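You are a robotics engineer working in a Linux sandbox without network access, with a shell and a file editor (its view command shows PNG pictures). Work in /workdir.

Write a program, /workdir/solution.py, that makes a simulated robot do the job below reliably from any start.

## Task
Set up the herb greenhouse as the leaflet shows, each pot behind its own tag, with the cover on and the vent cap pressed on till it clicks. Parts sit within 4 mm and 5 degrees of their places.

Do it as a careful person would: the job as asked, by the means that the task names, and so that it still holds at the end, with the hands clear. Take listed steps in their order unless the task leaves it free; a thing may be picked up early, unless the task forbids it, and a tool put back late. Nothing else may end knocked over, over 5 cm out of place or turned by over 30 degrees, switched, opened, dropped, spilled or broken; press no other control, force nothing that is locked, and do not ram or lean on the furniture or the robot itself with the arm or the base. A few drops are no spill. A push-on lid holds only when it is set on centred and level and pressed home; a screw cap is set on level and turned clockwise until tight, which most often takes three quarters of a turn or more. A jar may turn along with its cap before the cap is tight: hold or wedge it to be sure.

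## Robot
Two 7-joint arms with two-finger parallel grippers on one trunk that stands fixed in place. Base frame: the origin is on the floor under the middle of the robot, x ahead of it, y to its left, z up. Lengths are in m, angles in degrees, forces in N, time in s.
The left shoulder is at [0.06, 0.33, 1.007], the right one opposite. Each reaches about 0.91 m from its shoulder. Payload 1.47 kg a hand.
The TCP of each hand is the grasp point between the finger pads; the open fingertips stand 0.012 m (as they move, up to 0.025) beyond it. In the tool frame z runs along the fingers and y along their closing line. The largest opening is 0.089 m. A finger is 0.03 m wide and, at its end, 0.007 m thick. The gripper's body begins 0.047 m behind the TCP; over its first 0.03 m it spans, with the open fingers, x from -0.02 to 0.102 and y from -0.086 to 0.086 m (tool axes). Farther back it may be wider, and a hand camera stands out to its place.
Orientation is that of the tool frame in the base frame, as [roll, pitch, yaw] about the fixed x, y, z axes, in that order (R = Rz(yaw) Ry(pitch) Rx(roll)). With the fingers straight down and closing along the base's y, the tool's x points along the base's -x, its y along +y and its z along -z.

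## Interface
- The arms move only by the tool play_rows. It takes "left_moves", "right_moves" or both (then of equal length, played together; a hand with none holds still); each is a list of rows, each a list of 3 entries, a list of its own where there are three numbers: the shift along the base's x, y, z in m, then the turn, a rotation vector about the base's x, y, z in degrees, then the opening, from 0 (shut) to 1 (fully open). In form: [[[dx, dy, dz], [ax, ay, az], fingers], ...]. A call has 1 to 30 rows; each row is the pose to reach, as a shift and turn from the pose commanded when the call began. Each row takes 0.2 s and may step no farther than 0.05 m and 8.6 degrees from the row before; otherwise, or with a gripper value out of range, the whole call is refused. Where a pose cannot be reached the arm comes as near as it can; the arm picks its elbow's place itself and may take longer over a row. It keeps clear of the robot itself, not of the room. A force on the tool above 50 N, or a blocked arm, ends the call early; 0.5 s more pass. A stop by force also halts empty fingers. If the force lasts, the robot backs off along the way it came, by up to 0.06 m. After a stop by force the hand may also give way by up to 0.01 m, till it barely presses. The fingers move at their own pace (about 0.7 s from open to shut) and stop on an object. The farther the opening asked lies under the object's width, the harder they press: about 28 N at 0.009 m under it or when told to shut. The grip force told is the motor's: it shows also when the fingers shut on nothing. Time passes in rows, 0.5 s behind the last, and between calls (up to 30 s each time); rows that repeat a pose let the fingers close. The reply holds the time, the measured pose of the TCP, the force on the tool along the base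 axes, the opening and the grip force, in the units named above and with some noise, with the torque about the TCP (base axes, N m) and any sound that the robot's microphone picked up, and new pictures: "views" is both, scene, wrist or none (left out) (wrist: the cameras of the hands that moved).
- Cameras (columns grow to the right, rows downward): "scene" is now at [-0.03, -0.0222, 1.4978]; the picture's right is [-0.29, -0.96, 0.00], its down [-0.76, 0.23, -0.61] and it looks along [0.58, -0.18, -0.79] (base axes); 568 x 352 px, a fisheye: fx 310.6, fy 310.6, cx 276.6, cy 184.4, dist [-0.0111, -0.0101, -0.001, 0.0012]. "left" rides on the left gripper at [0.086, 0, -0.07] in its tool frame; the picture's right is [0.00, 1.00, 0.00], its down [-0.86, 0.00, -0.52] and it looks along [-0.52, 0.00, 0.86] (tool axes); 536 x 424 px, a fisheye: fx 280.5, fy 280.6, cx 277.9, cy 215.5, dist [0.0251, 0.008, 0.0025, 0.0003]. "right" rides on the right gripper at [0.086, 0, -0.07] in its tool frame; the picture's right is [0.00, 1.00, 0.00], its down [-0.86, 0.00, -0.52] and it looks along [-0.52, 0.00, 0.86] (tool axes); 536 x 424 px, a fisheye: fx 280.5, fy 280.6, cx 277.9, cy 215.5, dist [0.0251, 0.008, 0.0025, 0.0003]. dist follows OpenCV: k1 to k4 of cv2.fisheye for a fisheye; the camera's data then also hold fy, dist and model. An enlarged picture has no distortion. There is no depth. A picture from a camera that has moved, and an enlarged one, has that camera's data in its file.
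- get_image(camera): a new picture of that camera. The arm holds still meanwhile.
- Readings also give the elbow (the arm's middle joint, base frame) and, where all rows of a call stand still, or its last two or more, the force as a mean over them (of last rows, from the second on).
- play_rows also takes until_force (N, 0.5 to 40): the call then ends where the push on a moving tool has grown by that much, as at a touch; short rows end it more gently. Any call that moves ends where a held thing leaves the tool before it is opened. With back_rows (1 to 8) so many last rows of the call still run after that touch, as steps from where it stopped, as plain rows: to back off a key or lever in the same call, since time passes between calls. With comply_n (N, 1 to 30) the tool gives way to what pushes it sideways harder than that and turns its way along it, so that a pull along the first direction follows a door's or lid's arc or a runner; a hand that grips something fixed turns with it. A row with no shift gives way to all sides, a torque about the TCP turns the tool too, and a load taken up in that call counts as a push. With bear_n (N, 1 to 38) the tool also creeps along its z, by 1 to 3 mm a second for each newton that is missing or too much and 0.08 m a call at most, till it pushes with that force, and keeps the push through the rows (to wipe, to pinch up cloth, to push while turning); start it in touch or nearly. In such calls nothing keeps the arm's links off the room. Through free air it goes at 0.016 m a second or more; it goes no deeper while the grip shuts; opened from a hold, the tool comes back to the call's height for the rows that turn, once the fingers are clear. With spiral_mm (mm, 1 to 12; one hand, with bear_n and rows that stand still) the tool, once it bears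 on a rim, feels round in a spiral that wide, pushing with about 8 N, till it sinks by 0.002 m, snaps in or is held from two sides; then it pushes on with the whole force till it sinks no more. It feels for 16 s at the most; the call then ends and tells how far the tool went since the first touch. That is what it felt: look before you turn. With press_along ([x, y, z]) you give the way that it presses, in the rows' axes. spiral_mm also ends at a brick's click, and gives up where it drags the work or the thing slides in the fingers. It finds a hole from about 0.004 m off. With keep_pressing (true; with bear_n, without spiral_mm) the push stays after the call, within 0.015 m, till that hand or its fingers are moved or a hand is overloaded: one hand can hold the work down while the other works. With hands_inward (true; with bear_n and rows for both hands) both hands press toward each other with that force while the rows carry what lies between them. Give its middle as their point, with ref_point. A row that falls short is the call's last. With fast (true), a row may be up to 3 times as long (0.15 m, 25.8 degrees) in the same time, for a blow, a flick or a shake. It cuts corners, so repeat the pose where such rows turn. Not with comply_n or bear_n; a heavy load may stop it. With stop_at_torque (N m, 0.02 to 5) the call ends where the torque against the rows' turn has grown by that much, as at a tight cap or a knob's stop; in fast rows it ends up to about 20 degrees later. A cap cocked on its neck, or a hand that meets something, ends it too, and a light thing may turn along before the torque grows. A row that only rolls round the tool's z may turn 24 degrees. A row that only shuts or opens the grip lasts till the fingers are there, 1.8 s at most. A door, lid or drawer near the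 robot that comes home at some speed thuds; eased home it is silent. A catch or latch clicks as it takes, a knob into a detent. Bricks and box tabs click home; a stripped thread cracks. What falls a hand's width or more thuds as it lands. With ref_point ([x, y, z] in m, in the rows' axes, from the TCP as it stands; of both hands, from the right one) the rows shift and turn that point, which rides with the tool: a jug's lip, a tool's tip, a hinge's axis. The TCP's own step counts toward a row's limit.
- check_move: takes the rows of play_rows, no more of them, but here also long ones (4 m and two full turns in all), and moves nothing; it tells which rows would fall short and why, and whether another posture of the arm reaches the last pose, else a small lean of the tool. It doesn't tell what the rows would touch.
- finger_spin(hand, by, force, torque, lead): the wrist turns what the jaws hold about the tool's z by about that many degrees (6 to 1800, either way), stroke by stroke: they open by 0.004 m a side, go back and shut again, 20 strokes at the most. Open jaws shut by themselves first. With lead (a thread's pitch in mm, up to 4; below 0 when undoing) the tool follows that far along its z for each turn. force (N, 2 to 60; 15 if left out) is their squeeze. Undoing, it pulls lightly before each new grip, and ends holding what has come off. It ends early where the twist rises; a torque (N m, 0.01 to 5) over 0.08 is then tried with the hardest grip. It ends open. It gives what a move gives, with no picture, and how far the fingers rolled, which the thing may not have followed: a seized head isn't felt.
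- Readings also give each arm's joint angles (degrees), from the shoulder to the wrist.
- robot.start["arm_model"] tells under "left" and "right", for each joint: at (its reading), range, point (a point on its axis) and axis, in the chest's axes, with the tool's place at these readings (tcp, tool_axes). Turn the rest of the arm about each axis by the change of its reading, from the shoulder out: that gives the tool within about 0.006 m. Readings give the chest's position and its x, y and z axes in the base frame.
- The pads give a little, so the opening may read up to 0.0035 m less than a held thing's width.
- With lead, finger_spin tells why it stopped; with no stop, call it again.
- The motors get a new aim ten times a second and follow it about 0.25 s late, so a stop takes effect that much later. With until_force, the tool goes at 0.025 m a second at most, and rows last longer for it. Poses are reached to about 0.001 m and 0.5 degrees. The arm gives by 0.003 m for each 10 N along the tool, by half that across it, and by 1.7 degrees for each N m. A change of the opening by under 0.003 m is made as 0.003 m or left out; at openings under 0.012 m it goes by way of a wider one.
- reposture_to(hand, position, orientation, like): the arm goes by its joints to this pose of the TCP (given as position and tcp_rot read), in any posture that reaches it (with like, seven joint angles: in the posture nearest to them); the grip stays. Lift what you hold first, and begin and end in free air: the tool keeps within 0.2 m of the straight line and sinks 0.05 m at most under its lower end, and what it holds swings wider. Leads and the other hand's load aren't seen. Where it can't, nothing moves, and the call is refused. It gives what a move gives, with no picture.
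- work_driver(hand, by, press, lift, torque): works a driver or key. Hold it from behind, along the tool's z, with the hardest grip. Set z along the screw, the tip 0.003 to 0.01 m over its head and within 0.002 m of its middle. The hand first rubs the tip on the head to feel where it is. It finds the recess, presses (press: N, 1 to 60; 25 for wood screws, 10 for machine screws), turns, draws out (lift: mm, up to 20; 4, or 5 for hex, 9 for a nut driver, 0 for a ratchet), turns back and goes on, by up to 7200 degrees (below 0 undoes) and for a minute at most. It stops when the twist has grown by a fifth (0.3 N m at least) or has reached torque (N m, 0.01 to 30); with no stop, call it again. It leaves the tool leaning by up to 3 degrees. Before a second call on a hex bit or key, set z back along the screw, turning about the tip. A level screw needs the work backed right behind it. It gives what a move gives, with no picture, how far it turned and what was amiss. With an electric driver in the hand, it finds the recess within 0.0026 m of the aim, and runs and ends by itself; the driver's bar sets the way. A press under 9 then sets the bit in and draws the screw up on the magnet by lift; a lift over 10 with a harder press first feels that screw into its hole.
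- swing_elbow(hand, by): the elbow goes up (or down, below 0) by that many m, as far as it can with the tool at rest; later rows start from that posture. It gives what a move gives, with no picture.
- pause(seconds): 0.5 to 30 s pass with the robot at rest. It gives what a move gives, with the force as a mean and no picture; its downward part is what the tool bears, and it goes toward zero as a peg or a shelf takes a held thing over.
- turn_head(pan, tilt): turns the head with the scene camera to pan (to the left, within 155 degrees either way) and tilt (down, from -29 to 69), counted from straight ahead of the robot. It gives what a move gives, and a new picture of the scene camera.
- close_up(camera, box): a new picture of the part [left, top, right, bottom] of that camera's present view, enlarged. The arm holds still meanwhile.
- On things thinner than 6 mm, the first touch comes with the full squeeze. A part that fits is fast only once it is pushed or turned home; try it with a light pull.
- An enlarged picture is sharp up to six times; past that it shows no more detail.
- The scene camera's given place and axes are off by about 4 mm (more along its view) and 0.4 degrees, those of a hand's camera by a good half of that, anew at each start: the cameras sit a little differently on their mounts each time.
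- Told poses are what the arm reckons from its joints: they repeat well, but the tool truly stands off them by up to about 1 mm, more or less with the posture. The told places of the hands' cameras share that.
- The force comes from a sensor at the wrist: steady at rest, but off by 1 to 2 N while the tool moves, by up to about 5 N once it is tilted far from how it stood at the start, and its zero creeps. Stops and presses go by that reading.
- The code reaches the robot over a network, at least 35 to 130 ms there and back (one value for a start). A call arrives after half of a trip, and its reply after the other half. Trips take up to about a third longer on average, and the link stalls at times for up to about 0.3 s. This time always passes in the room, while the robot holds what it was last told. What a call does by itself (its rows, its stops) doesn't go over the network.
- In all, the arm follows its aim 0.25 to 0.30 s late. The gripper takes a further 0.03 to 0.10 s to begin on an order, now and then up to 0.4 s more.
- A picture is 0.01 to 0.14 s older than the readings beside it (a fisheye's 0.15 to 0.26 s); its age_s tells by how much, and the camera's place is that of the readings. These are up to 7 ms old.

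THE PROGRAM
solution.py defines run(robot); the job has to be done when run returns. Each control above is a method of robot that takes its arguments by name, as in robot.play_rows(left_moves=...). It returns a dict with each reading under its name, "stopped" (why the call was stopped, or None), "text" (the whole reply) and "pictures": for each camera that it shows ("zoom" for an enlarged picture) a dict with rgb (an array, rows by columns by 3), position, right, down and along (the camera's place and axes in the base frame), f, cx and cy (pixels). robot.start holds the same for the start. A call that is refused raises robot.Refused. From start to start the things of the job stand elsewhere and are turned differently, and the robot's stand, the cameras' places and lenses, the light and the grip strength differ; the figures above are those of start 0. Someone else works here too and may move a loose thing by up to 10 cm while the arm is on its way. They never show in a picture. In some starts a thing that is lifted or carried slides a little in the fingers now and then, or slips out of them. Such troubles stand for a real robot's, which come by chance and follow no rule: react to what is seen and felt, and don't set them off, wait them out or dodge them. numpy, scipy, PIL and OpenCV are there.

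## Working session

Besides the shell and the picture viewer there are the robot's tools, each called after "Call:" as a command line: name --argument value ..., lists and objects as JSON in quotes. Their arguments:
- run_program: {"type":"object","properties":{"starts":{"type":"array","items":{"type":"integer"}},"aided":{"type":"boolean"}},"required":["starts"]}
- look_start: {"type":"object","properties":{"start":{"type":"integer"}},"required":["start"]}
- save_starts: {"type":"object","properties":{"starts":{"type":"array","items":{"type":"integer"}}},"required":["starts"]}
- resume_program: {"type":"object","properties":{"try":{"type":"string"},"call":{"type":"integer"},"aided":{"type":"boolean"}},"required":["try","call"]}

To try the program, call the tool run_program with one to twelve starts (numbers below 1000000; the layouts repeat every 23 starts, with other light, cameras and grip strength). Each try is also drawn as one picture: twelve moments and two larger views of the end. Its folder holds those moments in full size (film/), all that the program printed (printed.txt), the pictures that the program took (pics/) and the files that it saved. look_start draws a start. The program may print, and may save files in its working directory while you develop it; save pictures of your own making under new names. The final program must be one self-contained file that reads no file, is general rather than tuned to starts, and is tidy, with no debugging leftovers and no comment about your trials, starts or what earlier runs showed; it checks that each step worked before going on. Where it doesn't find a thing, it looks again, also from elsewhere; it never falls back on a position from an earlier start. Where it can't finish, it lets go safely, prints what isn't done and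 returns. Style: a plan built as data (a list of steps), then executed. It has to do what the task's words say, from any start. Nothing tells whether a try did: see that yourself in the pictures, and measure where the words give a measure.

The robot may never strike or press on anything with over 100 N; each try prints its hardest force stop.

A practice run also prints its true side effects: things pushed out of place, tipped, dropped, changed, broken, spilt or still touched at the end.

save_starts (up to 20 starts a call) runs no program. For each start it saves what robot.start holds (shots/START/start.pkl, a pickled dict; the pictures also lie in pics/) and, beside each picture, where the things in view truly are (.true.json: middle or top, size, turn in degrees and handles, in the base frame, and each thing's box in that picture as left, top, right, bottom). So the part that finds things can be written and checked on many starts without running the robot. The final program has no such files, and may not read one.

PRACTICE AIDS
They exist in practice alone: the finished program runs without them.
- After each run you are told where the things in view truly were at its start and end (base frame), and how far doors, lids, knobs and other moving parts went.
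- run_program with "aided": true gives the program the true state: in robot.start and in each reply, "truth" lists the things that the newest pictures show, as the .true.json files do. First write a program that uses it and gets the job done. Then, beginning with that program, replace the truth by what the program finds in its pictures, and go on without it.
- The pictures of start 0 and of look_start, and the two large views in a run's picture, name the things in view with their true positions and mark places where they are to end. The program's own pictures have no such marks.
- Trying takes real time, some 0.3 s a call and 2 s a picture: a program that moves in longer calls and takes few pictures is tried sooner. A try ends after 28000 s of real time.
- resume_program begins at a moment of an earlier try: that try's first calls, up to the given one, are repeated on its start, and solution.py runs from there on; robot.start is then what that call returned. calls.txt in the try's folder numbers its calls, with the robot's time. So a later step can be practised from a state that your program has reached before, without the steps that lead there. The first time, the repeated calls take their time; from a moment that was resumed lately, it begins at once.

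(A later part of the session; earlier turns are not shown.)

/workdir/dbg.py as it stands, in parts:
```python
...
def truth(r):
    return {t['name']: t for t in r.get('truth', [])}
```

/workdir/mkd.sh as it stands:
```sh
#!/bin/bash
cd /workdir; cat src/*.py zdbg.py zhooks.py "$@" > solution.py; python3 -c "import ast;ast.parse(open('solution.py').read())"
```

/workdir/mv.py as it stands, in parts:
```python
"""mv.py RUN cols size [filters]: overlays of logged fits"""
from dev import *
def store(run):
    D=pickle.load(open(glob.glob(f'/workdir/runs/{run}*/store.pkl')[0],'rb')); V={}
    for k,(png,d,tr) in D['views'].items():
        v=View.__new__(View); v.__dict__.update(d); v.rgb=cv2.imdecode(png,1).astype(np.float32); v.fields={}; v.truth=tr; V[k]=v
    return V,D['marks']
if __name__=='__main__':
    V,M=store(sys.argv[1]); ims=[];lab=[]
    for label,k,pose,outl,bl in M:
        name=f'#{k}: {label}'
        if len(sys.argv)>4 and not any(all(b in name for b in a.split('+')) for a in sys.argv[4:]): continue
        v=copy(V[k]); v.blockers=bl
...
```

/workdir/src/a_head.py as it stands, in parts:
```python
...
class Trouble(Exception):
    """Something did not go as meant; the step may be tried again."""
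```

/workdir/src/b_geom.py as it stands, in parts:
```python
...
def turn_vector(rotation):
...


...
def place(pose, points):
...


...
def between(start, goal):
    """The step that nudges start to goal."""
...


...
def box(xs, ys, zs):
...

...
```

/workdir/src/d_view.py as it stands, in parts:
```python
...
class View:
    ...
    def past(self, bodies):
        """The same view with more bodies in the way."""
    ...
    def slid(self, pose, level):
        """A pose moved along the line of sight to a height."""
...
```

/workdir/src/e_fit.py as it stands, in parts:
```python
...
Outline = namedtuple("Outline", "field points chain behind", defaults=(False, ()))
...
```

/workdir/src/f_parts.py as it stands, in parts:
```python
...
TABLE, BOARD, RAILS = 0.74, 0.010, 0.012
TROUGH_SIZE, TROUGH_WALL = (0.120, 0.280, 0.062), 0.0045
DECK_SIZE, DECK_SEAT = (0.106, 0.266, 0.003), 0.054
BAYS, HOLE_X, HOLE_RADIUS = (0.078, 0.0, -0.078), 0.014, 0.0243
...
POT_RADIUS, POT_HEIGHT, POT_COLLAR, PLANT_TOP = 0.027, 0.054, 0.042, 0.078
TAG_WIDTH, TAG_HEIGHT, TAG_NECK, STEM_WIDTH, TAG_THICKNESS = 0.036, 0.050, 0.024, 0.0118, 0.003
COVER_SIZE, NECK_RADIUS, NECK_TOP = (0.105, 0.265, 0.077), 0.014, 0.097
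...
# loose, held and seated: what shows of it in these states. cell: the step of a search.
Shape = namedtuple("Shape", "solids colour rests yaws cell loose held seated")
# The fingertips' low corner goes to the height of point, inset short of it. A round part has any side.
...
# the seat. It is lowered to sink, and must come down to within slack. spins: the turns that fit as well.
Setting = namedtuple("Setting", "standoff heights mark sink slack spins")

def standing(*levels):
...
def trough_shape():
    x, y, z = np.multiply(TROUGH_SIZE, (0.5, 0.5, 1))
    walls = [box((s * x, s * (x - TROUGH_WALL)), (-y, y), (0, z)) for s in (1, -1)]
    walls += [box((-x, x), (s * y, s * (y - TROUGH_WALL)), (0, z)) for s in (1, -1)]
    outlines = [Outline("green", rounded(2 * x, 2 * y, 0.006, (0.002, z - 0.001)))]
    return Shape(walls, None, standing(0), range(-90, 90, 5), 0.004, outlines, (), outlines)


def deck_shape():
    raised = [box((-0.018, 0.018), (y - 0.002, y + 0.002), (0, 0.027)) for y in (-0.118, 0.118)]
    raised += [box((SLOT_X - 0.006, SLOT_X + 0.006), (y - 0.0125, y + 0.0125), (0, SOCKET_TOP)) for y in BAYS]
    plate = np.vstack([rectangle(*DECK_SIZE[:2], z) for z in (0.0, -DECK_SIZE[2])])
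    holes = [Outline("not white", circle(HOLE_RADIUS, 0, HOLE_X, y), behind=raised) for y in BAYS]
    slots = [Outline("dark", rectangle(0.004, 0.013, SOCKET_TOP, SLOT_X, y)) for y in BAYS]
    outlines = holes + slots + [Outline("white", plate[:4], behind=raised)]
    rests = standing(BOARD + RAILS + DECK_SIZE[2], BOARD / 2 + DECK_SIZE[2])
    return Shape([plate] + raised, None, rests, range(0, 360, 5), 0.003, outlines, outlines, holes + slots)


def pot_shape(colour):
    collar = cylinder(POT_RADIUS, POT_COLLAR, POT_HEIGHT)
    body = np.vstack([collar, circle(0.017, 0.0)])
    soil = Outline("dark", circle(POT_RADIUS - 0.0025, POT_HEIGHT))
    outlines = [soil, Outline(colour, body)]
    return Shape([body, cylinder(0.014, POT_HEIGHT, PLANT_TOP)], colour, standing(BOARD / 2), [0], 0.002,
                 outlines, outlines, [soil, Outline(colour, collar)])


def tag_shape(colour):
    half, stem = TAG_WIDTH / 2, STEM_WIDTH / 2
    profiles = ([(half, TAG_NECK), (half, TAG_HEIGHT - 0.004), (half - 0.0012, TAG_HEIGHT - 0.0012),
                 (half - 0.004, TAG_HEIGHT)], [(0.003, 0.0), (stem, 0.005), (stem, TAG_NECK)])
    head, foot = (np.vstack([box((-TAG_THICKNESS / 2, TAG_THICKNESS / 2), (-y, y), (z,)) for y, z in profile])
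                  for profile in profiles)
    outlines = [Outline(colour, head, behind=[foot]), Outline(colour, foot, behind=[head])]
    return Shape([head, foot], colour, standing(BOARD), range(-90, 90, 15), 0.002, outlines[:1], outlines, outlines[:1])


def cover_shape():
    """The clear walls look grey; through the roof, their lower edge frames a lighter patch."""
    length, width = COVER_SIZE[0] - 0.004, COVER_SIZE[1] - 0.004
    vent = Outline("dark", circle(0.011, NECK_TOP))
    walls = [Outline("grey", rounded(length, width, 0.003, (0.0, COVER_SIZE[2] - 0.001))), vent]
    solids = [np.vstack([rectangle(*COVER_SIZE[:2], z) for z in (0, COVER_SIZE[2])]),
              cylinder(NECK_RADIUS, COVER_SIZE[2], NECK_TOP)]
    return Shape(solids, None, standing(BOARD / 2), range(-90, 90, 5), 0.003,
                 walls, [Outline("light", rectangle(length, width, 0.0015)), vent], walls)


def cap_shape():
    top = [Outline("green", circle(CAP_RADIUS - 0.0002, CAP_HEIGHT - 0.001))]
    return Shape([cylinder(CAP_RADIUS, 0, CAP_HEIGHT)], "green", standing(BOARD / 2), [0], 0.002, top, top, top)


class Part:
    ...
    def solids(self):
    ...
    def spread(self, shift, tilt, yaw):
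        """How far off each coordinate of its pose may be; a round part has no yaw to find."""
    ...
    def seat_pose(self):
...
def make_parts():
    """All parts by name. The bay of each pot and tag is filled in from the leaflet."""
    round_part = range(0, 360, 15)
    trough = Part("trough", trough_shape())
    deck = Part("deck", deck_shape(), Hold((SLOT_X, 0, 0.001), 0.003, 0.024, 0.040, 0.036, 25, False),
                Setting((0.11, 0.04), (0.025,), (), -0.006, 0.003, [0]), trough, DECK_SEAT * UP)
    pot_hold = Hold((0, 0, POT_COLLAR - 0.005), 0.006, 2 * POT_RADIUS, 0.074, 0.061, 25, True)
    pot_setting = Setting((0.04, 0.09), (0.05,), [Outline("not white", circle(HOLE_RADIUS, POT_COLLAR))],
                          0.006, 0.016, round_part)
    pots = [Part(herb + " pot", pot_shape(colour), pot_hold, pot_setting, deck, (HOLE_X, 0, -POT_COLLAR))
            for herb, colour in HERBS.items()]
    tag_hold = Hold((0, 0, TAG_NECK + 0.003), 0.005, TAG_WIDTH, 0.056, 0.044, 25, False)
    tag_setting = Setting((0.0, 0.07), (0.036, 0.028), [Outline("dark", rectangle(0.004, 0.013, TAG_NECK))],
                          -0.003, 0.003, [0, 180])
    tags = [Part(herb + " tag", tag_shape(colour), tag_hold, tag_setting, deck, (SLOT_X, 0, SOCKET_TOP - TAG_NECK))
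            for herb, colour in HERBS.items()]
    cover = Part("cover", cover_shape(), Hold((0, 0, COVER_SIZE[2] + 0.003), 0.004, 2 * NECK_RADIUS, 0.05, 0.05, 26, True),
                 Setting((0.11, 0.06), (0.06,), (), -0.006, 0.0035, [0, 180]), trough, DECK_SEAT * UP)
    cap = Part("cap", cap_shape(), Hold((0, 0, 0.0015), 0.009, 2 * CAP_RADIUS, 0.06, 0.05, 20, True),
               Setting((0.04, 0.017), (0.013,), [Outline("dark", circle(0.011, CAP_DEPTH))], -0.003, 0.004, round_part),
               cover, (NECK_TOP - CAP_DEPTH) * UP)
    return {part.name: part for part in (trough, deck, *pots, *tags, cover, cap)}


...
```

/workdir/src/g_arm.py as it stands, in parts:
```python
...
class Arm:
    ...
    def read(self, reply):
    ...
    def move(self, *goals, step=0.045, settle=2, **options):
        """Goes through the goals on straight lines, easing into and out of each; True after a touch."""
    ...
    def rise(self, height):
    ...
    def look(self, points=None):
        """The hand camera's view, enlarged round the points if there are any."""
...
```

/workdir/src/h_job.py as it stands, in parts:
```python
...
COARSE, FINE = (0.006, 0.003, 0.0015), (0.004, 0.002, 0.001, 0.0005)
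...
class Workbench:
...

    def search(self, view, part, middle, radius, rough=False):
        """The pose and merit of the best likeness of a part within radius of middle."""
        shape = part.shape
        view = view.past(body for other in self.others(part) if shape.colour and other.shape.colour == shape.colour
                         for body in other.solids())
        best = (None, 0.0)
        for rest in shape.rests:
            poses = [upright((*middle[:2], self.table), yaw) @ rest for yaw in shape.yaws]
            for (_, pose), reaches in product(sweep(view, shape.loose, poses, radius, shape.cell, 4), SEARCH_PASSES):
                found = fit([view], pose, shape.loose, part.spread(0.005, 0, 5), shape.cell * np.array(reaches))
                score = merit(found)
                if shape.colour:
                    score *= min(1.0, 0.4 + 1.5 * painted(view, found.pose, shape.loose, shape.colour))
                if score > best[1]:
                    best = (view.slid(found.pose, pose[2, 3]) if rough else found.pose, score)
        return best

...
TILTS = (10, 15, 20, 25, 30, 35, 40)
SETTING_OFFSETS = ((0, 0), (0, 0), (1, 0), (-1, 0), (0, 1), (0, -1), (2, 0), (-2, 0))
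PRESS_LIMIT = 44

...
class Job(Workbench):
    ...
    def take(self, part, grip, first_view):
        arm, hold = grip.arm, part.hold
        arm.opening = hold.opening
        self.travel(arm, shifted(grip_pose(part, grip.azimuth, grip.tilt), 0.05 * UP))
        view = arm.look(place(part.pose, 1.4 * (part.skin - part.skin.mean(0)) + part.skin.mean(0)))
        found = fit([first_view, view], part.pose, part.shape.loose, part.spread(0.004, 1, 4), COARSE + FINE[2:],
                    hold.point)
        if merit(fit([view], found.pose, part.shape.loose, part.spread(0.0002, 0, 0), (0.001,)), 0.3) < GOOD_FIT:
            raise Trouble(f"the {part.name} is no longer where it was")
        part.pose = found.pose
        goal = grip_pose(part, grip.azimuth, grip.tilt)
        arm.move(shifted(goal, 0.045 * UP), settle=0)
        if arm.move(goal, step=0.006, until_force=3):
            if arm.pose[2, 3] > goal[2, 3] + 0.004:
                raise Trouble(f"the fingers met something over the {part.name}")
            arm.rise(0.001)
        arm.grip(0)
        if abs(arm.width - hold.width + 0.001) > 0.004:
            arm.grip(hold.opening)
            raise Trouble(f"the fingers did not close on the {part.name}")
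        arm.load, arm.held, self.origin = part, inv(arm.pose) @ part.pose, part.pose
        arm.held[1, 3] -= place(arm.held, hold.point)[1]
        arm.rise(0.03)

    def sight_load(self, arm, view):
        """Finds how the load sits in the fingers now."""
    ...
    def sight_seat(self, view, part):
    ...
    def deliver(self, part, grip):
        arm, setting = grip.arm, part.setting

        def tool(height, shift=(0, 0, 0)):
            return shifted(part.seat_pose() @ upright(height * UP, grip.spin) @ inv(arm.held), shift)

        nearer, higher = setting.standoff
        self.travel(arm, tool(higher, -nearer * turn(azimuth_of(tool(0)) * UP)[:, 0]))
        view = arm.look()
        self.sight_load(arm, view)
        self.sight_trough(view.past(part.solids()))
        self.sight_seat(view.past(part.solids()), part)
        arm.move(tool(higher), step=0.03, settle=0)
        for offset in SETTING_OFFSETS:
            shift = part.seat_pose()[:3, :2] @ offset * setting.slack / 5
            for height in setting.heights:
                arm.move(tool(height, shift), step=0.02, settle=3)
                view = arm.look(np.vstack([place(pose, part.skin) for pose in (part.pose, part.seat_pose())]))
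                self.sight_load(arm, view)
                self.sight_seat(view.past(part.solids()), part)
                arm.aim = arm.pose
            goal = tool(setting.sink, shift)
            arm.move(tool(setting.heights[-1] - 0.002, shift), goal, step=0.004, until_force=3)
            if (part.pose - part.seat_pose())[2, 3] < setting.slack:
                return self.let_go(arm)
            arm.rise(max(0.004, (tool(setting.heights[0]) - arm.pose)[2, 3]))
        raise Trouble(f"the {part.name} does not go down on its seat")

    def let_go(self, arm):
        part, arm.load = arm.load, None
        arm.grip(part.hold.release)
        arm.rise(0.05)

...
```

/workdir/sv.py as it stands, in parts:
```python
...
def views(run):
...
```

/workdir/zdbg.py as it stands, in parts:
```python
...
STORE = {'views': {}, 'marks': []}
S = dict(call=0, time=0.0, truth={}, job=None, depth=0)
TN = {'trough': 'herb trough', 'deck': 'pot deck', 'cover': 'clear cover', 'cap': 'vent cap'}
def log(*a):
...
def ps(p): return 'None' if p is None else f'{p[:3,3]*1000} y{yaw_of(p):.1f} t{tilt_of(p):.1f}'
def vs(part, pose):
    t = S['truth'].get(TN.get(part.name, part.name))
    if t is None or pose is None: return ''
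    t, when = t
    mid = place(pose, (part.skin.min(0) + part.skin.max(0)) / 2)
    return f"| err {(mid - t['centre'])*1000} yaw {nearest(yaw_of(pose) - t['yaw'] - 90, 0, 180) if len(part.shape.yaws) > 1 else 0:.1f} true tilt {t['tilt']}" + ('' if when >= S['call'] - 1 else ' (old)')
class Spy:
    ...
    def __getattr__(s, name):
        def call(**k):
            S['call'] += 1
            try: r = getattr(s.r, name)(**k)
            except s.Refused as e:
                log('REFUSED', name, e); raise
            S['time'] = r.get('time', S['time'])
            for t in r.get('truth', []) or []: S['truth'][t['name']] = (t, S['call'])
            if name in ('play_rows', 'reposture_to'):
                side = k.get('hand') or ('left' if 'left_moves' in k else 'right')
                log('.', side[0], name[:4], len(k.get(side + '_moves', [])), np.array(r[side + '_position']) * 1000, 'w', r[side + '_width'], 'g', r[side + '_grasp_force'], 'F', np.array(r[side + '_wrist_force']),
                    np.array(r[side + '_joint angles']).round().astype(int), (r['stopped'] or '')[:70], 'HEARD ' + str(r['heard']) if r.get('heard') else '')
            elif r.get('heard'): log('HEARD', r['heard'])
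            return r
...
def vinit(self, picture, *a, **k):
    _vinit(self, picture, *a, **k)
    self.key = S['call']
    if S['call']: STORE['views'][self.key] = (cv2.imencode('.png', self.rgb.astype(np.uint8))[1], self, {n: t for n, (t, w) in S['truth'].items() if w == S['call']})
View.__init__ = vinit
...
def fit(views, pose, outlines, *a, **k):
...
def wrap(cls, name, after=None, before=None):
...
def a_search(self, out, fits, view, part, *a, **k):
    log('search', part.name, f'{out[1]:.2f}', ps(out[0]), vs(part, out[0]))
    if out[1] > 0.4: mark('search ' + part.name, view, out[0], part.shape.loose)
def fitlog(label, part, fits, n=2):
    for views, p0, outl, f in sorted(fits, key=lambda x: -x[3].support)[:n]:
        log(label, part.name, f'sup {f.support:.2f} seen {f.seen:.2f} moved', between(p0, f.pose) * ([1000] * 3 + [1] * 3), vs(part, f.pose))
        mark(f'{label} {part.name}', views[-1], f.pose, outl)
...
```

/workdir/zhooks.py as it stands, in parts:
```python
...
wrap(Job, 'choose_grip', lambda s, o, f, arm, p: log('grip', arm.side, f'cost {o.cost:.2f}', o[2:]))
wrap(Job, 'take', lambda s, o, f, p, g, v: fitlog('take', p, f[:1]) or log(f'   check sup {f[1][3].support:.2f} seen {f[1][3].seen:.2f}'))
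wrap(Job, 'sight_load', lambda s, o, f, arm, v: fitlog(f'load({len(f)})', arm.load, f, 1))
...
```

```bash
cd /workdir; cat > t.py <<'E'
from mv import *
import dev
V,M=store('020'); P=make_parts()
def shape(colour,half,stem,rc,neck,tipz,tipw,ch):
    profiles = ([(half, neck), (half, TAG_HEIGHT - rc), (half - .29*rc, TAG_HEIGHT - .29*rc),(half - rc, TAG_HEIGHT)], [(tipw, tipz), (stem, ch), (stem, neck)])
    head, foot = (np.vstack([box((-TAG_THICKNESS / 2, TAG_THICKNESS / 2), (-y, y), (z,)) for y, z in profile]) for profile in profiles)
    return [Outline(colour, head, behind=[foot]), Outline(colour, foot, behind=[head])]
for prm in [(18,5.9,4,24,0,3,5),(17.82,5.75,3.3,24,0,3,5),(17.82,5.75,3.3,24.3,-0.3,3,5),(17.82,5.75,3.3,24.0,-0.5,2.9,4.7),(17.8,5.75,3.3,24.2,0,2.9,5)]:
  rows={}
  for label,k,pose,outl,bl in M:
    if 'tag' not in label or not label.startswith(('load','seated')): continue
    name=' '.join(label.split()[1:]); part=P[name]; v=copy(V[k]); v.blockers=bl; t=v.truth[name]
    O=shape(part.shape.colour,*np.array(prm)/1000)[:len(outl)]
    f=fit([v],pose,O,part.spread(0.002,2,3),FINE[1:],(0,0,0.025))
    rows.setdefault((label[:4],name[:4],v.dist is None),[]).append([*1000*(place(f.pose,(0,0,.025))-t['centre']),turn_vector(f.pose[:3,:3])[1],f.support])
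  print(prm,' '.join(f'{k[0]} {k[1]} {"z" if k[2] else "w"} {np.mean(v,0).round(1)[[0,2,3]]}' for k,v in rows.items()).replace('  ',' '))
E
python3 t.py
```

```text
(18, 5.9, 4, 24, 0, 3, 5) load basi w [-1. -2. -0.1] load basi z [-1.4 -2.6 0. ] seat basi z [-0.4 -1.9 0.5] load chiv w [-1.9 -3.7 -0.4] load chiv z [-1.8 -3.1 -0.1] seat chiv z [-1.1 -1.7 0.4] load sage w [ -0.2  0.3 -10.7] load sage z [-0.9 -2. -1.1] seat sage z [-0.8 -1.7 0.6]
(17.82, 5.75, 3.3, 24, 0, 3, 5) load basi w [-0.9 -1.8 -0.1] load basi z [-0.5 -0.4 0.5] seat basi z [ 0.1 -0.4 0.8] load chiv w [-1.7 -3.3 -0.2] load chiv z [-0.6 -0.8 0.5] seat chiv z [-0.6 -0.3 0.6] load sage w [ -0.2  0.4 -10.7] load sage z [ 0.1 0.4 -0.5] seat sage z [-0.3 -0.2 0.9]
(17.82, 5.75, 3.3, 24.3, -0.3, 3, 5) load basi w [-0.8 -1.6 -0. ] load basi z [-0.4 -0.1 0.6] seat basi z [ 0.1 -0.5 0.6] load chiv w [-1.6 -3.5 -0.8] load chiv z [-0.5 -0.5 0.7] seat chiv z [-0.5 -0.4 0.4] load sage w [ -0.1  0.6 -10.6] load sage z [ 0.4 1.2 -0.3] seat sage z [-0.3 -0.3 0.7]
(17.82, 5.75, 3.3, 24.0, -0.5, 2.9, 4.7) load basi w [-0.9 -1.7 0.1] load basi z [-0.4 -0.1 0.7] seat basi z [ 0.1 -0.4 0.8] load chiv w [-1.7 -3.4 -0.3] load chiv z [-0.6 -0.6 0.8] seat chiv z [-0.6 -0.3 0.6] load sage w [ -0.2  0.5 -10.5] load sage z [ 0.3 0.9 -0.3] seat sage z [-0.3 -0.2 0.9]
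(17.8, 5.75, 3.3, 24.2, 0, 2.9, 5) load basi w [-0.8 -1.8 -0.1] load basi z [-0.4 -0.3 0.5] seat basi z [ 0.1 -0.3 0.7] load chiv w [-1.6 -3.3 -0.5] load chiv z [-0.6 -0.7 0.5] seat chiv z [-0.5 -0.2 0.5] load sage w [ -0.1  0.6 -10.7] load sage z [ 0.2 0.7 -0.5] seat sage z [-0.2 -0.1 0.8]
```

```bash
cd /workdir; python3 - <<'E'
s=open('src/f_parts.py').read()
s=s.replace("= 0.036, 0.050, 0.024, 0.0118, 0.003","= 0.0356, 0.050, 0.024, 0.0115, 0.003")
s=s.replace("""(half, TAG_HEIGHT - 0.004), (half - 0.0012, TAG_HEIGHT - 0.0012),
                 (half - 0.004, TAG_HEIGHT)]""","""(half, TAG_HEIGHT - 0.0033), (half - 0.001, TAG_HEIGHT - 0.001),
                 (half - 0.0033, TAG_HEIGHT)]""")
s=s.replace("DECK_SIZE, DECK_SEAT = (0.106, 0.266, 0.003), 0.054","DECK_SIZE, DECK_SEAT = (0.106, 0.266, 0.003), 0.0537")
open('src/f_parts.py','w').write(s)
s=open('src/h_job.py').read()
s=s.replace("""                    best = (view.slid(found.pose, pose[2, 3]) if rough else found.pose, score)""","""                    level = rough or part is not self.trough and abs(found.pose[2, 3] - pose[2, 3]) < 0.012
                    best = (view.slid(found.pose, self.level_under(part, found.pose)) if level else found.pose, score)""")
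s=s.replace("""    def search(self,""","""    def level_under(self, part, pose):
        return min(self.table + np.array(part.shape.levels), key=lambda z: abs(z - pose[2, 3] - 0.002))

    def search(self,""")
s=s.replace("""        found = fit([first_view, view], part.pose, part.shape.loose, part.spread(0.004, 1, 4), COARSE + FINE[2:],
                    hold.point)
""","""        found = max((fit([first_view, view], part.pose, part.shape.loose, part.spread(0.002, 0, 2), reaches, hold.point)
                     for reaches in (FINE[1:], COARSE + FINE[2:])), key=merit)
""")
old=s[s.index("        for offset in SETTING_OFFSETS:"):s.index("    def let_go")]
new='''        entered = False
        for offset in setting.offsets:
            shift = part.seat_pose()[:3, :2] @ offset
            for height in () if entered else setting.heights:
                arm.move(tool(height, shift), step=0.02, settle=3)
                view = arm.look(np.vstack([place(pose, part.skin) for pose in (part.pose, part.seat_pose())]))
                self.sight_load(arm, view)
                self.sight_seat(view.past(part.solids()), part)
                arm.aim = arm.pose
            over = min(setting.heights[-1] - 0.002, (part.pose - part.seat_pose())[2, 3])
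            arm.move(tool(over, shift), tool(setting.sink, shift), step=0.003, until_force=3)
            height = (part.pose - part.seat_pose())[2, 3]
            if height < setting.slack:
                return self.let_go(arm)
            entered = height < setting.entry
            arm.rise(0.002 if entered else max(0.004, setting.heights[0] - height))
        raise Trouble(f"the {part.name} does not go down on its seat")

'''
s=s.replace(old,new).replace("SETTING_OFFSETS = ((0, 0), (0, 0), (1, 0), (-1, 0), (0, 1), (0, -1), (2, 0), (-2, 0))\n","")
open('src/h_job.py','w').write(s)
s=open('src/f_parts.py').read()
s=s.replace('"solids colour rests yaws cell loose held seated"','"solids colour rests levels yaws cell loose held seated"')
s=s.replace("Shape(walls, None, standing(0),","Shape(walls, None, standing(0), [0],")
s=s.replace("Shape([plate] + raised, None, rests,","Shape([plate] + raised, None, rests, np.add(DECK_SIZE[2], (0, BOARD, BOARD + RAILS)),")
s=s.replace("colour, standing(BOARD / 2), [0], 0.002,","colour, standing(BOARD / 2), [0, BOARD], [0], 0.002,")
s=s.replace("colour, standing(BOARD), range","colour, standing(BOARD), [BOARD], range")
s=s.replace("Shape(solids, None, standing(BOARD / 2),","Shape(solids, None, standing(BOARD / 2), [0, BOARD],")
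s=s.replace('"green", standing(BOARD / 2), [0],','"green", standing(BOARD / 2), [0, BOARD], [0],')
s=s.replace('"standoff heights mark sink slack spins")','''"standoff heights mark sink slack spins offsets entry")
ALL_ROUND = np.array([(0, 0), (0, 0), (1, 0), (-1, 0), (0, 1), (0, -1)])
TO_AND_FRO = np.array([(x, 0) for x in (0, 0, -1, 1, -2, 2, -3, 3)])''')
s=s.replace("-0.006, 0.003, [0])","-0.006, 0.003, [0], 0.0015 * ALL_ROUND, 0)")
s=s.replace("0.006, 0.016, round_part)","0.006, 0.016, round_part, 0.003 * ALL_ROUND, 0)")
s=s.replace("-0.003, 0.003, [0, 180])","-0.003, 0.003, [0, 180], 0.0005 * TO_AND_FRO, 0.019)")
s=s.replace("0.0035, [0, 180])","0.0035, [0, 180], 0.0015 * ALL_ROUND, 0)")
s=s.replace("-0.003, 0.004, round_part)","-0.003, 0.004, round_part, 0.001 * ALL_ROUND, 0)")
open('src/f_parts.py','w').write(s)
s=open('zhooks.py').read()
s=s.replace("""wrap(Job, 'take', lambda s, o, f, p, g, v: fitlog('take', p, f[:1]) or log(f'   check sup {f[1][3].support:.2f} seen {f[1][3].seen:.2f}'))""","""wrap(Arm, 'grip', None, None)
_gp = grip_pose
wrap(Job, 'take', lambda s, o, f, p, g, v: fitlog('take', p, f[:2], 1) or log(f'   check sup {f[2][3].support:.2f} seen {f[2][3].seen:.2f}'))""")
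open('zhooks.py','w').write(s)
s=open('zdbg.py').read()
s=s.replace("""f'sup {f.support:.2f} seen {f.seen:.2f} moved', between(p0, f.pose) * ([1000] * 3 + [1] * 3), vs(part, f.pose))""","""f'sup {f.support:.2f} seen {f.seen:.2f} moved', between(p0, f.pose) * ([1000] * 3 + [1] * 3), '' if label == 'seat' else vs(part, f.pose, views[-1].key))""")
s=s.replace("""def vs(part, pose):
    t = S['truth'].get(TN.get(part.name, part.name))
    if t is None or pose is None: return ''
    t, when = t
""","""def vs(part, pose, key):
    t = STORE['views'][key][2].get(TN.get(part.name, part.name))
    if t is None or pose is None: return ''
""").replace(""" + ('' if when >= S['call'] - 1 else ' (old)')""","").replace("vs(part, out[0]))","vs(part, out[0], view.key))")
s=s.replace("{n: t for n, (t, w) in S['truth'].items() if w == S['call']})","{n: t for n, (t, w) in S['truth'].items() if w == S['tcall']})").replace("            for t in r.get('truth', []) or []: S['truth'][t['name']] = (t, S['call'])","            for t in r.get('truth', []) or []: S['truth'][t['name']] = (t, S['call']); S['tcall'] = S['call']").replace("S = dict(call=0,","S = dict(call=0, tcall=0,")
open('zdbg.py','w').write(s)
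E
./mkd.sh; python3 -c "
exec(open('dev.py').read()); P=make_parts(); print(P['deck'].shape.levels)"
```

```text
[0.003 0.013 0.025]
```

Call:
run_program --starts '[1,2,3,4,5,6]' --aided true

```text
start 1: the program ran to its end; ended at 455 s after 229 calls; force stops 0; side effects: none; picture: runs/021_start1/film.png
truly, at the start (base frame, m): herb trough middle [0.714, 0.098, 0.771], turned -86.0 degrees; pot deck middle [0.705, -0.159, 0.777], turned 0.0 degrees; basil pot middle [0.665, 0.344, 0.789], turned -92.0 degrees; basil tag middle [0.76, 0.44, 0.775], turned -92.0 degrees; chives pot middle [0.755, 0.34, 0.789], turned -42.0 degrees; chives tag middle [0.63, 0.445, 0.775], turned -92.0 degrees; sage pot middle [0.576, 0.347, 0.789], turned 8.0 degrees; sage tag middle [0.695, 0.443, 0.775], turned -92.0 degrees; clear cover middle [0.706, -0.29, 0.798], turned 0.0 degrees; vent cap middle [0.569, 0.447, 0.757], turned -92.0 degrees; left herb greenhouse board middle [0.682, 0.388, 0.758], turned -92.0 degrees
truly, at the end (base frame, m): herb trough middle [0.714, 0.098, 0.771], turned -86.0 degrees; pot deck middle [0.713, 0.099, 0.805], turned -86.0 degrees; basil pot middle [0.722, 0.178, 0.793], turned -87.0 degrees; basil tag middle [0.672, 0.174, 0.807], turned -85.0 degrees; chives pot middle [0.728, 0.1, 0.793], turned -40.0 degrees; chives tag middle [0.678, 0.096, 0.807], turned -86.0 degrees; sage pot middle [0.734, 0.023, 0.793], turned 13.0 degrees; sage tag middle [0.683, 0.018, 0.807], turned -86.0 degrees; clear cover middle [0.714, 0.099, 0.842], turned 94.0 degrees; vent cap middle [0.569, 0.447, 0.757], turned -92.0 degrees; left herb greenhouse board middle [0.682, 0.388, 0.758], turned -92.0 degrees
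put the cover on: the cover is no longer where it was
put the cover on: the cover does not sit in its place
put the cover on: the cover is nowhere to be seen
put the cover on: the cover is nowhere to be seen
put the cover on: the cover is nowhere to be seen
Not done: put the cover on; set the cap on the vent; press the cap till it clicks
calls 229 time 455.1

start 2: the program ran to its end; ended at 453 s after 244 calls; force stops 0; side effects: none; picture: runs/021_start2/film.png
truly, at the start (base frame, m): herb trough middle [0.693, 0.056, 0.771], turned -100.0 degrees; pot deck middle [0.706, -0.203, 0.777], turned -2.0 degrees; basil pot middle [0.675, 0.29, 0.789], turned -90.0 degrees; basil tag middle [0.765, 0.39, 0.775], turned -90.0 degrees; chives pot middle [0.76, 0.275, 0.789], turned -4.0 degrees; chives tag middle [0.635, 0.39, 0.775], turned -90.0 degrees; sage pot middle [0.585, 0.29, 0.789], turned 10.0 degrees; sage tag middle [0.7, 0.39, 0.775], turned -90.0 degrees; clear cover middle [0.702, -0.334, 0.798], turned -2.0 degrees; vent cap middle [0.575, 0.39, 0.757], turned -90.0 degrees; left herb greenhouse board middle [0.69, 0.335, 0.758], turned -90.0 degrees
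truly, at the end (base frame, m): herb trough middle [0.693, 0.056, 0.771], turned -100.0 degrees; pot deck middle [0.694, 0.056, 0.805], turned -100.0 degrees; basil pot middle [0.72, 0.13, 0.793], turned -85.0 degrees; basil tag middle [0.671, 0.138, 0.807], turned -99.0 degrees; chives pot middle [0.708, 0.053, 0.793], turned -14.0 degrees; chives tag middle [0.658, 0.061, 0.807], turned -100.0 degrees; sage pot middle [0.695, -0.024, 0.793], turned -13.0 degrees; sage tag middle [0.645, -0.016, 0.807], turned -99.0 degrees; clear cover middle [0.694, 0.056, 0.843], turned 80.0 degrees; vent cap middle [0.575, 0.39, 0.757], turned -90.0 degrees; left herb greenhouse board middle [0.69, 0.335, 0.758], turned -90.0 degrees
put the cover on: the cover does not sit in its place
put the cover on: the cover is nowhere to be seen
put the cover on: the cover is nowhere to be seen
put the cover on: the cover is nowhere to be seen
put the cover on: the cover is nowhere to be seen
Not done: put the cover on; set the cap on the vent; press the cap till it clicks
calls 244 time 453.2

start 3: the program ran to its end; ended at 398 s after 217 calls; force stops 0; side effects: none; picture: runs/021_start3/film.png
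truly, at the start (base frame, m): herb trough middle [0.696, -0.007, 0.771], turned -101.0 degrees; pot deck middle [0.676, -0.257, 0.777], turned 4.0 degrees; basil pot middle [0.677, 0.241, 0.789], turned -92.0 degrees; basil tag middle [0.771, 0.338, 0.775], turned -92.0 degrees; chives pot middle [0.767, 0.238, 0.789], turned -42.0 degrees; chives tag middle [0.641, 0.342, 0.775], turned -92.0 degrees; sage pot middle [0.587, 0.244, 0.789], turned 8.0 degrees; sage tag middle [0.706, 0.34, 0.775], turned -92.0 degrees; clear cover middle [0.684, -0.388, 0.798], turned 4.0 degrees; vent cap middle [0.58, 0.344, 0.757], turned -92.0 degrees
truly, at the end (base frame, m): herb trough middle [0.696, -0.007, 0.771], turned -101.0 degrees; pot deck middle [0.696, -0.007, 0.805], turned -101.0 degrees; basil pot middle [0.724, 0.067, 0.793], turned -66.0 degrees; basil tag middle [0.675, 0.076, 0.807], turned -101.0 degrees; chives pot middle [0.71, -0.01, 0.793], turned -53.0 degrees; chives tag middle [0.661, -0.001, 0.807], turned -101.0 degrees; sage pot middle [0.695, -0.087, 0.793], turned -4.0 degrees; sage tag middle [0.667, 0.272, 0.751], turned -95.0 degrees; clear cover middle [0.685, -0.388, 0.798], turned 4.0 degrees; vent cap middle [0.58, 0.344, 0.757], turned -92.0 degrees; right herb greenhouse board middle [0.68, -0.322, 0.751], turned -86.0 degrees
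stick the sage tag in its slot: the sage tag slipped out of the fingers
stick the sage tag in its slot: the sage tag is nowhere to be seen
stick the sage tag in its slot: the sage tag is nowhere to be seen
stick the sage tag in its slot: the sage tag is nowhere to be seen
stick the sage tag in its slot: the sage tag is nowhere to be seen
Not done: stick the sage tag in its slot; put the cover on; set the cap on the vent; press the cap till it clicks
calls 217 time 397.6

start 4: the program ran to its end; ended at 482 s after 249 calls; force stops 0; side effects: none; picture: runs/021_start4/film.png
truly, at the start (base frame, m): herb trough middle [0.704, -0.011, 0.771], turned -91.0 degrees; pot deck middle [0.701, -0.259, 0.777], turned -7.0 degrees; basil pot middle [0.682, 0.243, 0.789], turned -85.0 degrees; basil tag middle [0.764, 0.35, 0.775], turned -85.0 degrees; chives pot middle [0.771, 0.25, 0.789], turned -35.0 degrees; chives tag middle [0.634, 0.339, 0.775], turned -85.0 degrees; sage pot middle [0.577, 0.226, 0.789], turned 135.0 degrees; sage tag middle [0.699, 0.345, 0.775], turned -85.0 degrees; clear cover middle [0.685, -0.389, 0.798], turned -7.0 degrees; vent cap middle [0.574, 0.335, 0.757], turned -85.0 degrees
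truly, at the end (base frame, m): herb trough middle [0.704, -0.011, 0.771], turned -91.0 degrees; pot deck middle [0.705, -0.012, 0.805], turned -91.0 degrees; basil pot middle [0.721, 0.067, 0.793], turned -71.0 degrees; basil tag middle [0.67, 0.067, 0.807], turned -91.0 degrees; chives pot middle [0.719, -0.012, 0.793], turned -31.0 degrees; chives tag middle [0.669, -0.011, 0.807], turned -91.0 degrees; sage pot middle [0.718, -0.09, 0.793], turned 135.0 degrees; sage tag middle [0.668, -0.09, 0.807], turned -91.0 degrees; clear cover middle [0.705, -0.012, 0.843], turned -91.0 degrees; vent cap middle [0.574, 0.335, 0.757], turned -85.0 degrees; right herb greenhouse board middle [0.693, -0.324, 0.751], turned -97.0 degrees
hang the chives pot in its hole: the chives pot slipped out of the fingers
put the cover on: the cover slipped out of the fingers
put the cover on: the cover does not sit in its place
put the cover on: the cover is nowhere to be seen
put the cover on: the cover is nowhere to be seen
put the cover on: the cover is nowhere to be seen
Not done: put the cover on; set the cap on the vent; press the cap till it clicks
calls 249 time 481.9

start 5: the program ran to its end; ended at 439 s after 234 calls; force stops 0; side effects: none; picture: runs/021_start5/film.png
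truly, at the start (base frame, m): herb trough middle [0.706, 0.112, 0.771], turned -84.0 degrees; pot deck middle [0.696, -0.153, 0.777], turned -3.0 degrees; basil pot middle [0.675, 0.34, 0.789], turned -90.0 degrees; basil tag middle [0.765, 0.44, 0.775], turned -90.0 degrees; chives pot middle [0.75, 0.338, 0.789], turned -91.0 degrees; chives tag middle [0.635, 0.44, 0.775], turned -90.0 degrees; sage pot middle [0.585, 0.34, 0.789], turned 10.0 degrees; sage tag middle [0.7, 0.44, 0.775], turned -90.0 degrees; clear cover middle [0.69, -0.284, 0.798], turned -3.0 degrees; vent cap middle [0.575, 0.44, 0.757], turned -90.0 degrees
truly, at the end (base frame, m): herb trough middle [0.706, 0.112, 0.771], turned -84.0 degrees; pot deck middle [0.707, 0.113, 0.805], turned -84.0 degrees; basil pot middle [0.714, 0.192, 0.793], turned -84.0 degrees; chives pot middle [0.722, 0.115, 0.793], turned -100.0 degrees; chives tag middle [0.672, 0.11, 0.807], turned -84.0 degrees; sage pot middle [0.73, 0.038, 0.793], turned 18.0 degrees; sage tag middle [0.679, 0.032, 0.807], turned -84.0 degrees; clear cover middle [0.707, 0.114, 0.842], turned 96.0 degrees; vent cap middle [0.707, 0.114, 0.889], turned -85.0 degrees; left herb greenhouse board middle [0.69, 0.385, 0.758], turned -90.0 degrees
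lay the deck in the trough: the deck does not sit in its place
The greenhouse is set up.
calls 234 time 438.5

start 6: the program ran to its end; ended at 241 s after 136 calls; force stops 0; side effects: none; picture: runs/021_start6/film.png
truly, at the start (base frame, m): herb trough middle [0.696, -0.005, 0.771], turned -91.0 degrees; pot deck middle [0.669, -0.236, 0.777], turned 2.0 degrees; basil pot middle [0.675, 0.24, 0.789], turned -90.0 degrees; basil tag middle [0.766, 0.34, 0.775], turned -90.0 degrees; chives pot middle [0.765, 0.24, 0.789], turned -40.0 degrees; chives tag middle [0.636, 0.34, 0.775], turned -90.0 degrees; sage pot middle [0.601, 0.229, 0.789], turned 81.0 degrees; sage tag middle [0.701, 0.34, 0.775], turned -90.0 degrees; clear cover middle [0.674, -0.367, 0.798], turned 2.0 degrees; vent cap middle [0.575, 0.34, 0.757], turned -90.0 degrees
truly, at the end (base frame, m): herb trough middle [0.696, -0.005, 0.771], turned -91.0 degrees; pot deck middle [0.696, -0.004, 0.805], turned -91.0 degrees; basil pot middle [0.712, 0.075, 0.793], turned -91.0 degrees; basil tag middle [0.766, 0.34, 0.775], turned -90.0 degrees; chives pot middle [0.752, 0.274, 0.776], turned -4.0 degrees; chives tag middle [0.636, 0.34, 0.775], turned -90.0 degrees; sage pot middle [0.601, 0.229, 0.789], turned 81.0 degrees; sage tag middle [0.701, 0.34, 0.775], turned -90.0 degrees; clear cover middle [0.674, -0.367, 0.798], turned 2.0 degrees; vent cap middle [0.575, 0.34, 0.757], turned -90.0 degrees; right herb greenhouse board middle [0.671, -0.301, 0.751], turned -88.0 degrees
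hang the chives pot in its hole: the chives pot slipped out of the fingers
hang the chives pot in its hole: the chives pot is nowhere to be seen
hang the chives pot in its hole: the chives pot is nowhere to be seen
hang the chives pot in its hole: the chives pot is nowhere to be seen
hang the chives pot in its hole: the chives pot is nowhere to be seen
Not done: hang the chives pot in its hole; hang the sage pot in its hole; stick the basil tag in its slot; stick the chives tag in its slot; stick the sage tag in its slot; put the cover on; set the cap on the vent; press the cap till it clicks
calls 136 time 241.0
```

```bash
cd /workdir
for s in 3 4 6; do echo "--- $s"; grep -B6 -A1 'left the tool' runs/021_start$s/log.txt | sed 's/  */ /g' | cut -c1-200; done; echo; grep -h 'HEARD' runs/021_start*/log.txt | sed 's/  */ /g' | sed 's/.*\] \(.*HEARD\)/\1/' | cut -c1-120
```

```text
--- 3
[135 264.7] . l play 1 [706.4 340. 849.3] w 0.0559 g 0.0 F [-0.4 0.4 -0.1] [-14 30 14 104 -12 27 5] 
[136 268.2] . l play 14 [706.7 340.1 804.8] w 0.0559 g 0.0 F [-0.4 0.5 0.2] [-14 35 13 104 -16 22 8] 
[137 269.7] . l play 2 [706.7 340.1 804.9] w 0.0359 g 25.0 F [-0.6 0.5 0.2] [-14 35 13 104 -16 22 8] 
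[138 271.3] . l play 5 [706.3 339.9 834.8] w 0.0359 g 24.6 F [-0.3 0.5 -0.3] [-15 32 15 104 -14 25 6] 
[138 271.3] take sage tag sup 0.77 seen 0.86 moved [-0.4 -0.2 -1. 0. 0. 0.5] | err [-0. 0. -0.8] yaw 0.0 true tilt 1
[138 271.3] check sup 0.72 seen 0.88
[139 274.1] . l play 29 [690.1 225.6 901.4] w 0.0 g 17.5 F [-0.6 0.4 -0.2] [ -5 24 17 104 -15 33 16] stopped in row 12 (left hand): the held thing left the tool; the comma 
[139 274.1] TROUBLE in put the sage tag slipped out of the fingers
--- 4
[ 51 108.2] search chives pot 1.00 [771. 250.2 749.4] y0.0 t0.0 | err [-0. 0.2 -0.6] yaw 0.0 true tilt 0
[ 51 108.2] grip left cost 0.00 (15, 25, 0)
[ 52 110.8] . l play 8 [769.7 250.1 863.2] w 0.0736 g 0.2 F [-0.7 0.6 0.1] [ 8 39 0 87 -18 32 37] 
[ 54 111.8] . l play 1 [768.8 250. 857.1] w 0.0736 g 0.1 F [-0.7 0.5 0.3] [ 8 40 0 87 -18 31 37] 
[ 55 115.2] . l play 14 [768.7 249.1 811.8] w 0.0736 g 0.1 F [-0.9 0.3 0.1] [ 9 44 -2 87 -19 26 39] 
[ 56 116.7] . l play 2 [768.8 249.2 812. ] w 0.0531 g 27.7 F [-1. 0.3 0.1] [ 9 44 -2 88 -19 26 39] 
[ 57 118.2] . l play 5 [769.5 249.8 842.3] w 0.0232 g 23.2 F [-0.8 0.7 0.3] [ 9 41 -1 87 -19 30 38] stopped in row 5 (left hand): the held thing left the tool; the comman 
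[ 57 118.2] TROUBLE in take the chives pot slipped out of the fingers
--
[162 313.4] search cover 0.91 [ 685.3 -389.6 749.9] y82.9 t0.0 | err [ 0.3 -0.6 0.4] yaw -0.1 true tilt 0
[162 313.4] grip right cost 0.08 (345, 25, 0)
[163 317.8] . r play 17 [ 684.7 -389.6 909.1] w 0.0497 g 0.1 F [ 0.2 -0.4 -0.5] [-41 35 36 89 5 56 -82] 
[165 318.9] . r play 1 [ 684.7 -390.6 903.7] w 0.0497 g 0.1 F [ 0. -0.5 -0.2] [-41 36 36 90 5 55 -82] 
[166 322.4] . r play 14 [ 684.8 -390.3 859.3] w 0.0497 g 0.1 F [ 0.1 -0.5 -0.1] [-40 39 35 92 5 50 -83] 
[167 323.6] . r play 2 [ 684.8 -390.5 859.5] w 0.0276 g 27.4 F [ 0.3 -0.8 -0.2] [-40 39 35 92 5 50 -83] 
[168 325.1] . r play 5 [ 684.7 -390. 889.7] w 0.0 g 21.7 F [ 0. -0.3 -0.6] [-40 37 35 91 5 54 -83] stopped in row 5 (right hand): the held thing left the tool; the comma 
[168 325.1] TROUBLE in take the cover slipped out of the fingers
--- 6
[ 54 109.9] . l play 1 [764. 239.7 858.7] w 0.0739 g 0.1 F [ 0.1 -0.1 0.5] [ 8 39 1 88 -20 32 39] 
[ 55 113.4] . l play 14 [763.5 239.9 813.8] w 0.0739 g 0.2 F [0.1 0.1 0.6] [ 9 43 0 88 -22 27 41] 
[ 56 115.4] . l play 2 [763.6 239.9 814. ] w 0.0538 g 27.7 F [0.2 0.1 0.5] [ 9 43 0 88 -22 27 41] 
[ 57 117.0] . l play 5 [763.6 240.5 843.7] w 0.0538 g 27.5 F [ 0.3 -0.2 -0.1] [ 8 40 0 88 -21 30 40] 
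[ 57 117.0] take chives pot sup 0.76 seen 1.00 moved [ 0. -1. -0.4 0. 0. 0. ] | err [0.1 0.2 0.5] yaw 0.0 true tilt 0
[ 57 117.0] check sup 0.98 seen 1.00
[ 58 119.1] . l play 22 [748.5 200.8 906.4] w 0.0 g 21.2 F [0.2 0.8 0.3] [ 12 34 1 88 -20 38 42] stopped in row 8 (left hand): the held thing left the tool; the comman 
[ 58 119.1] TROUBLE in put the chives pot slipped out of the fingers

HEARD snap
```

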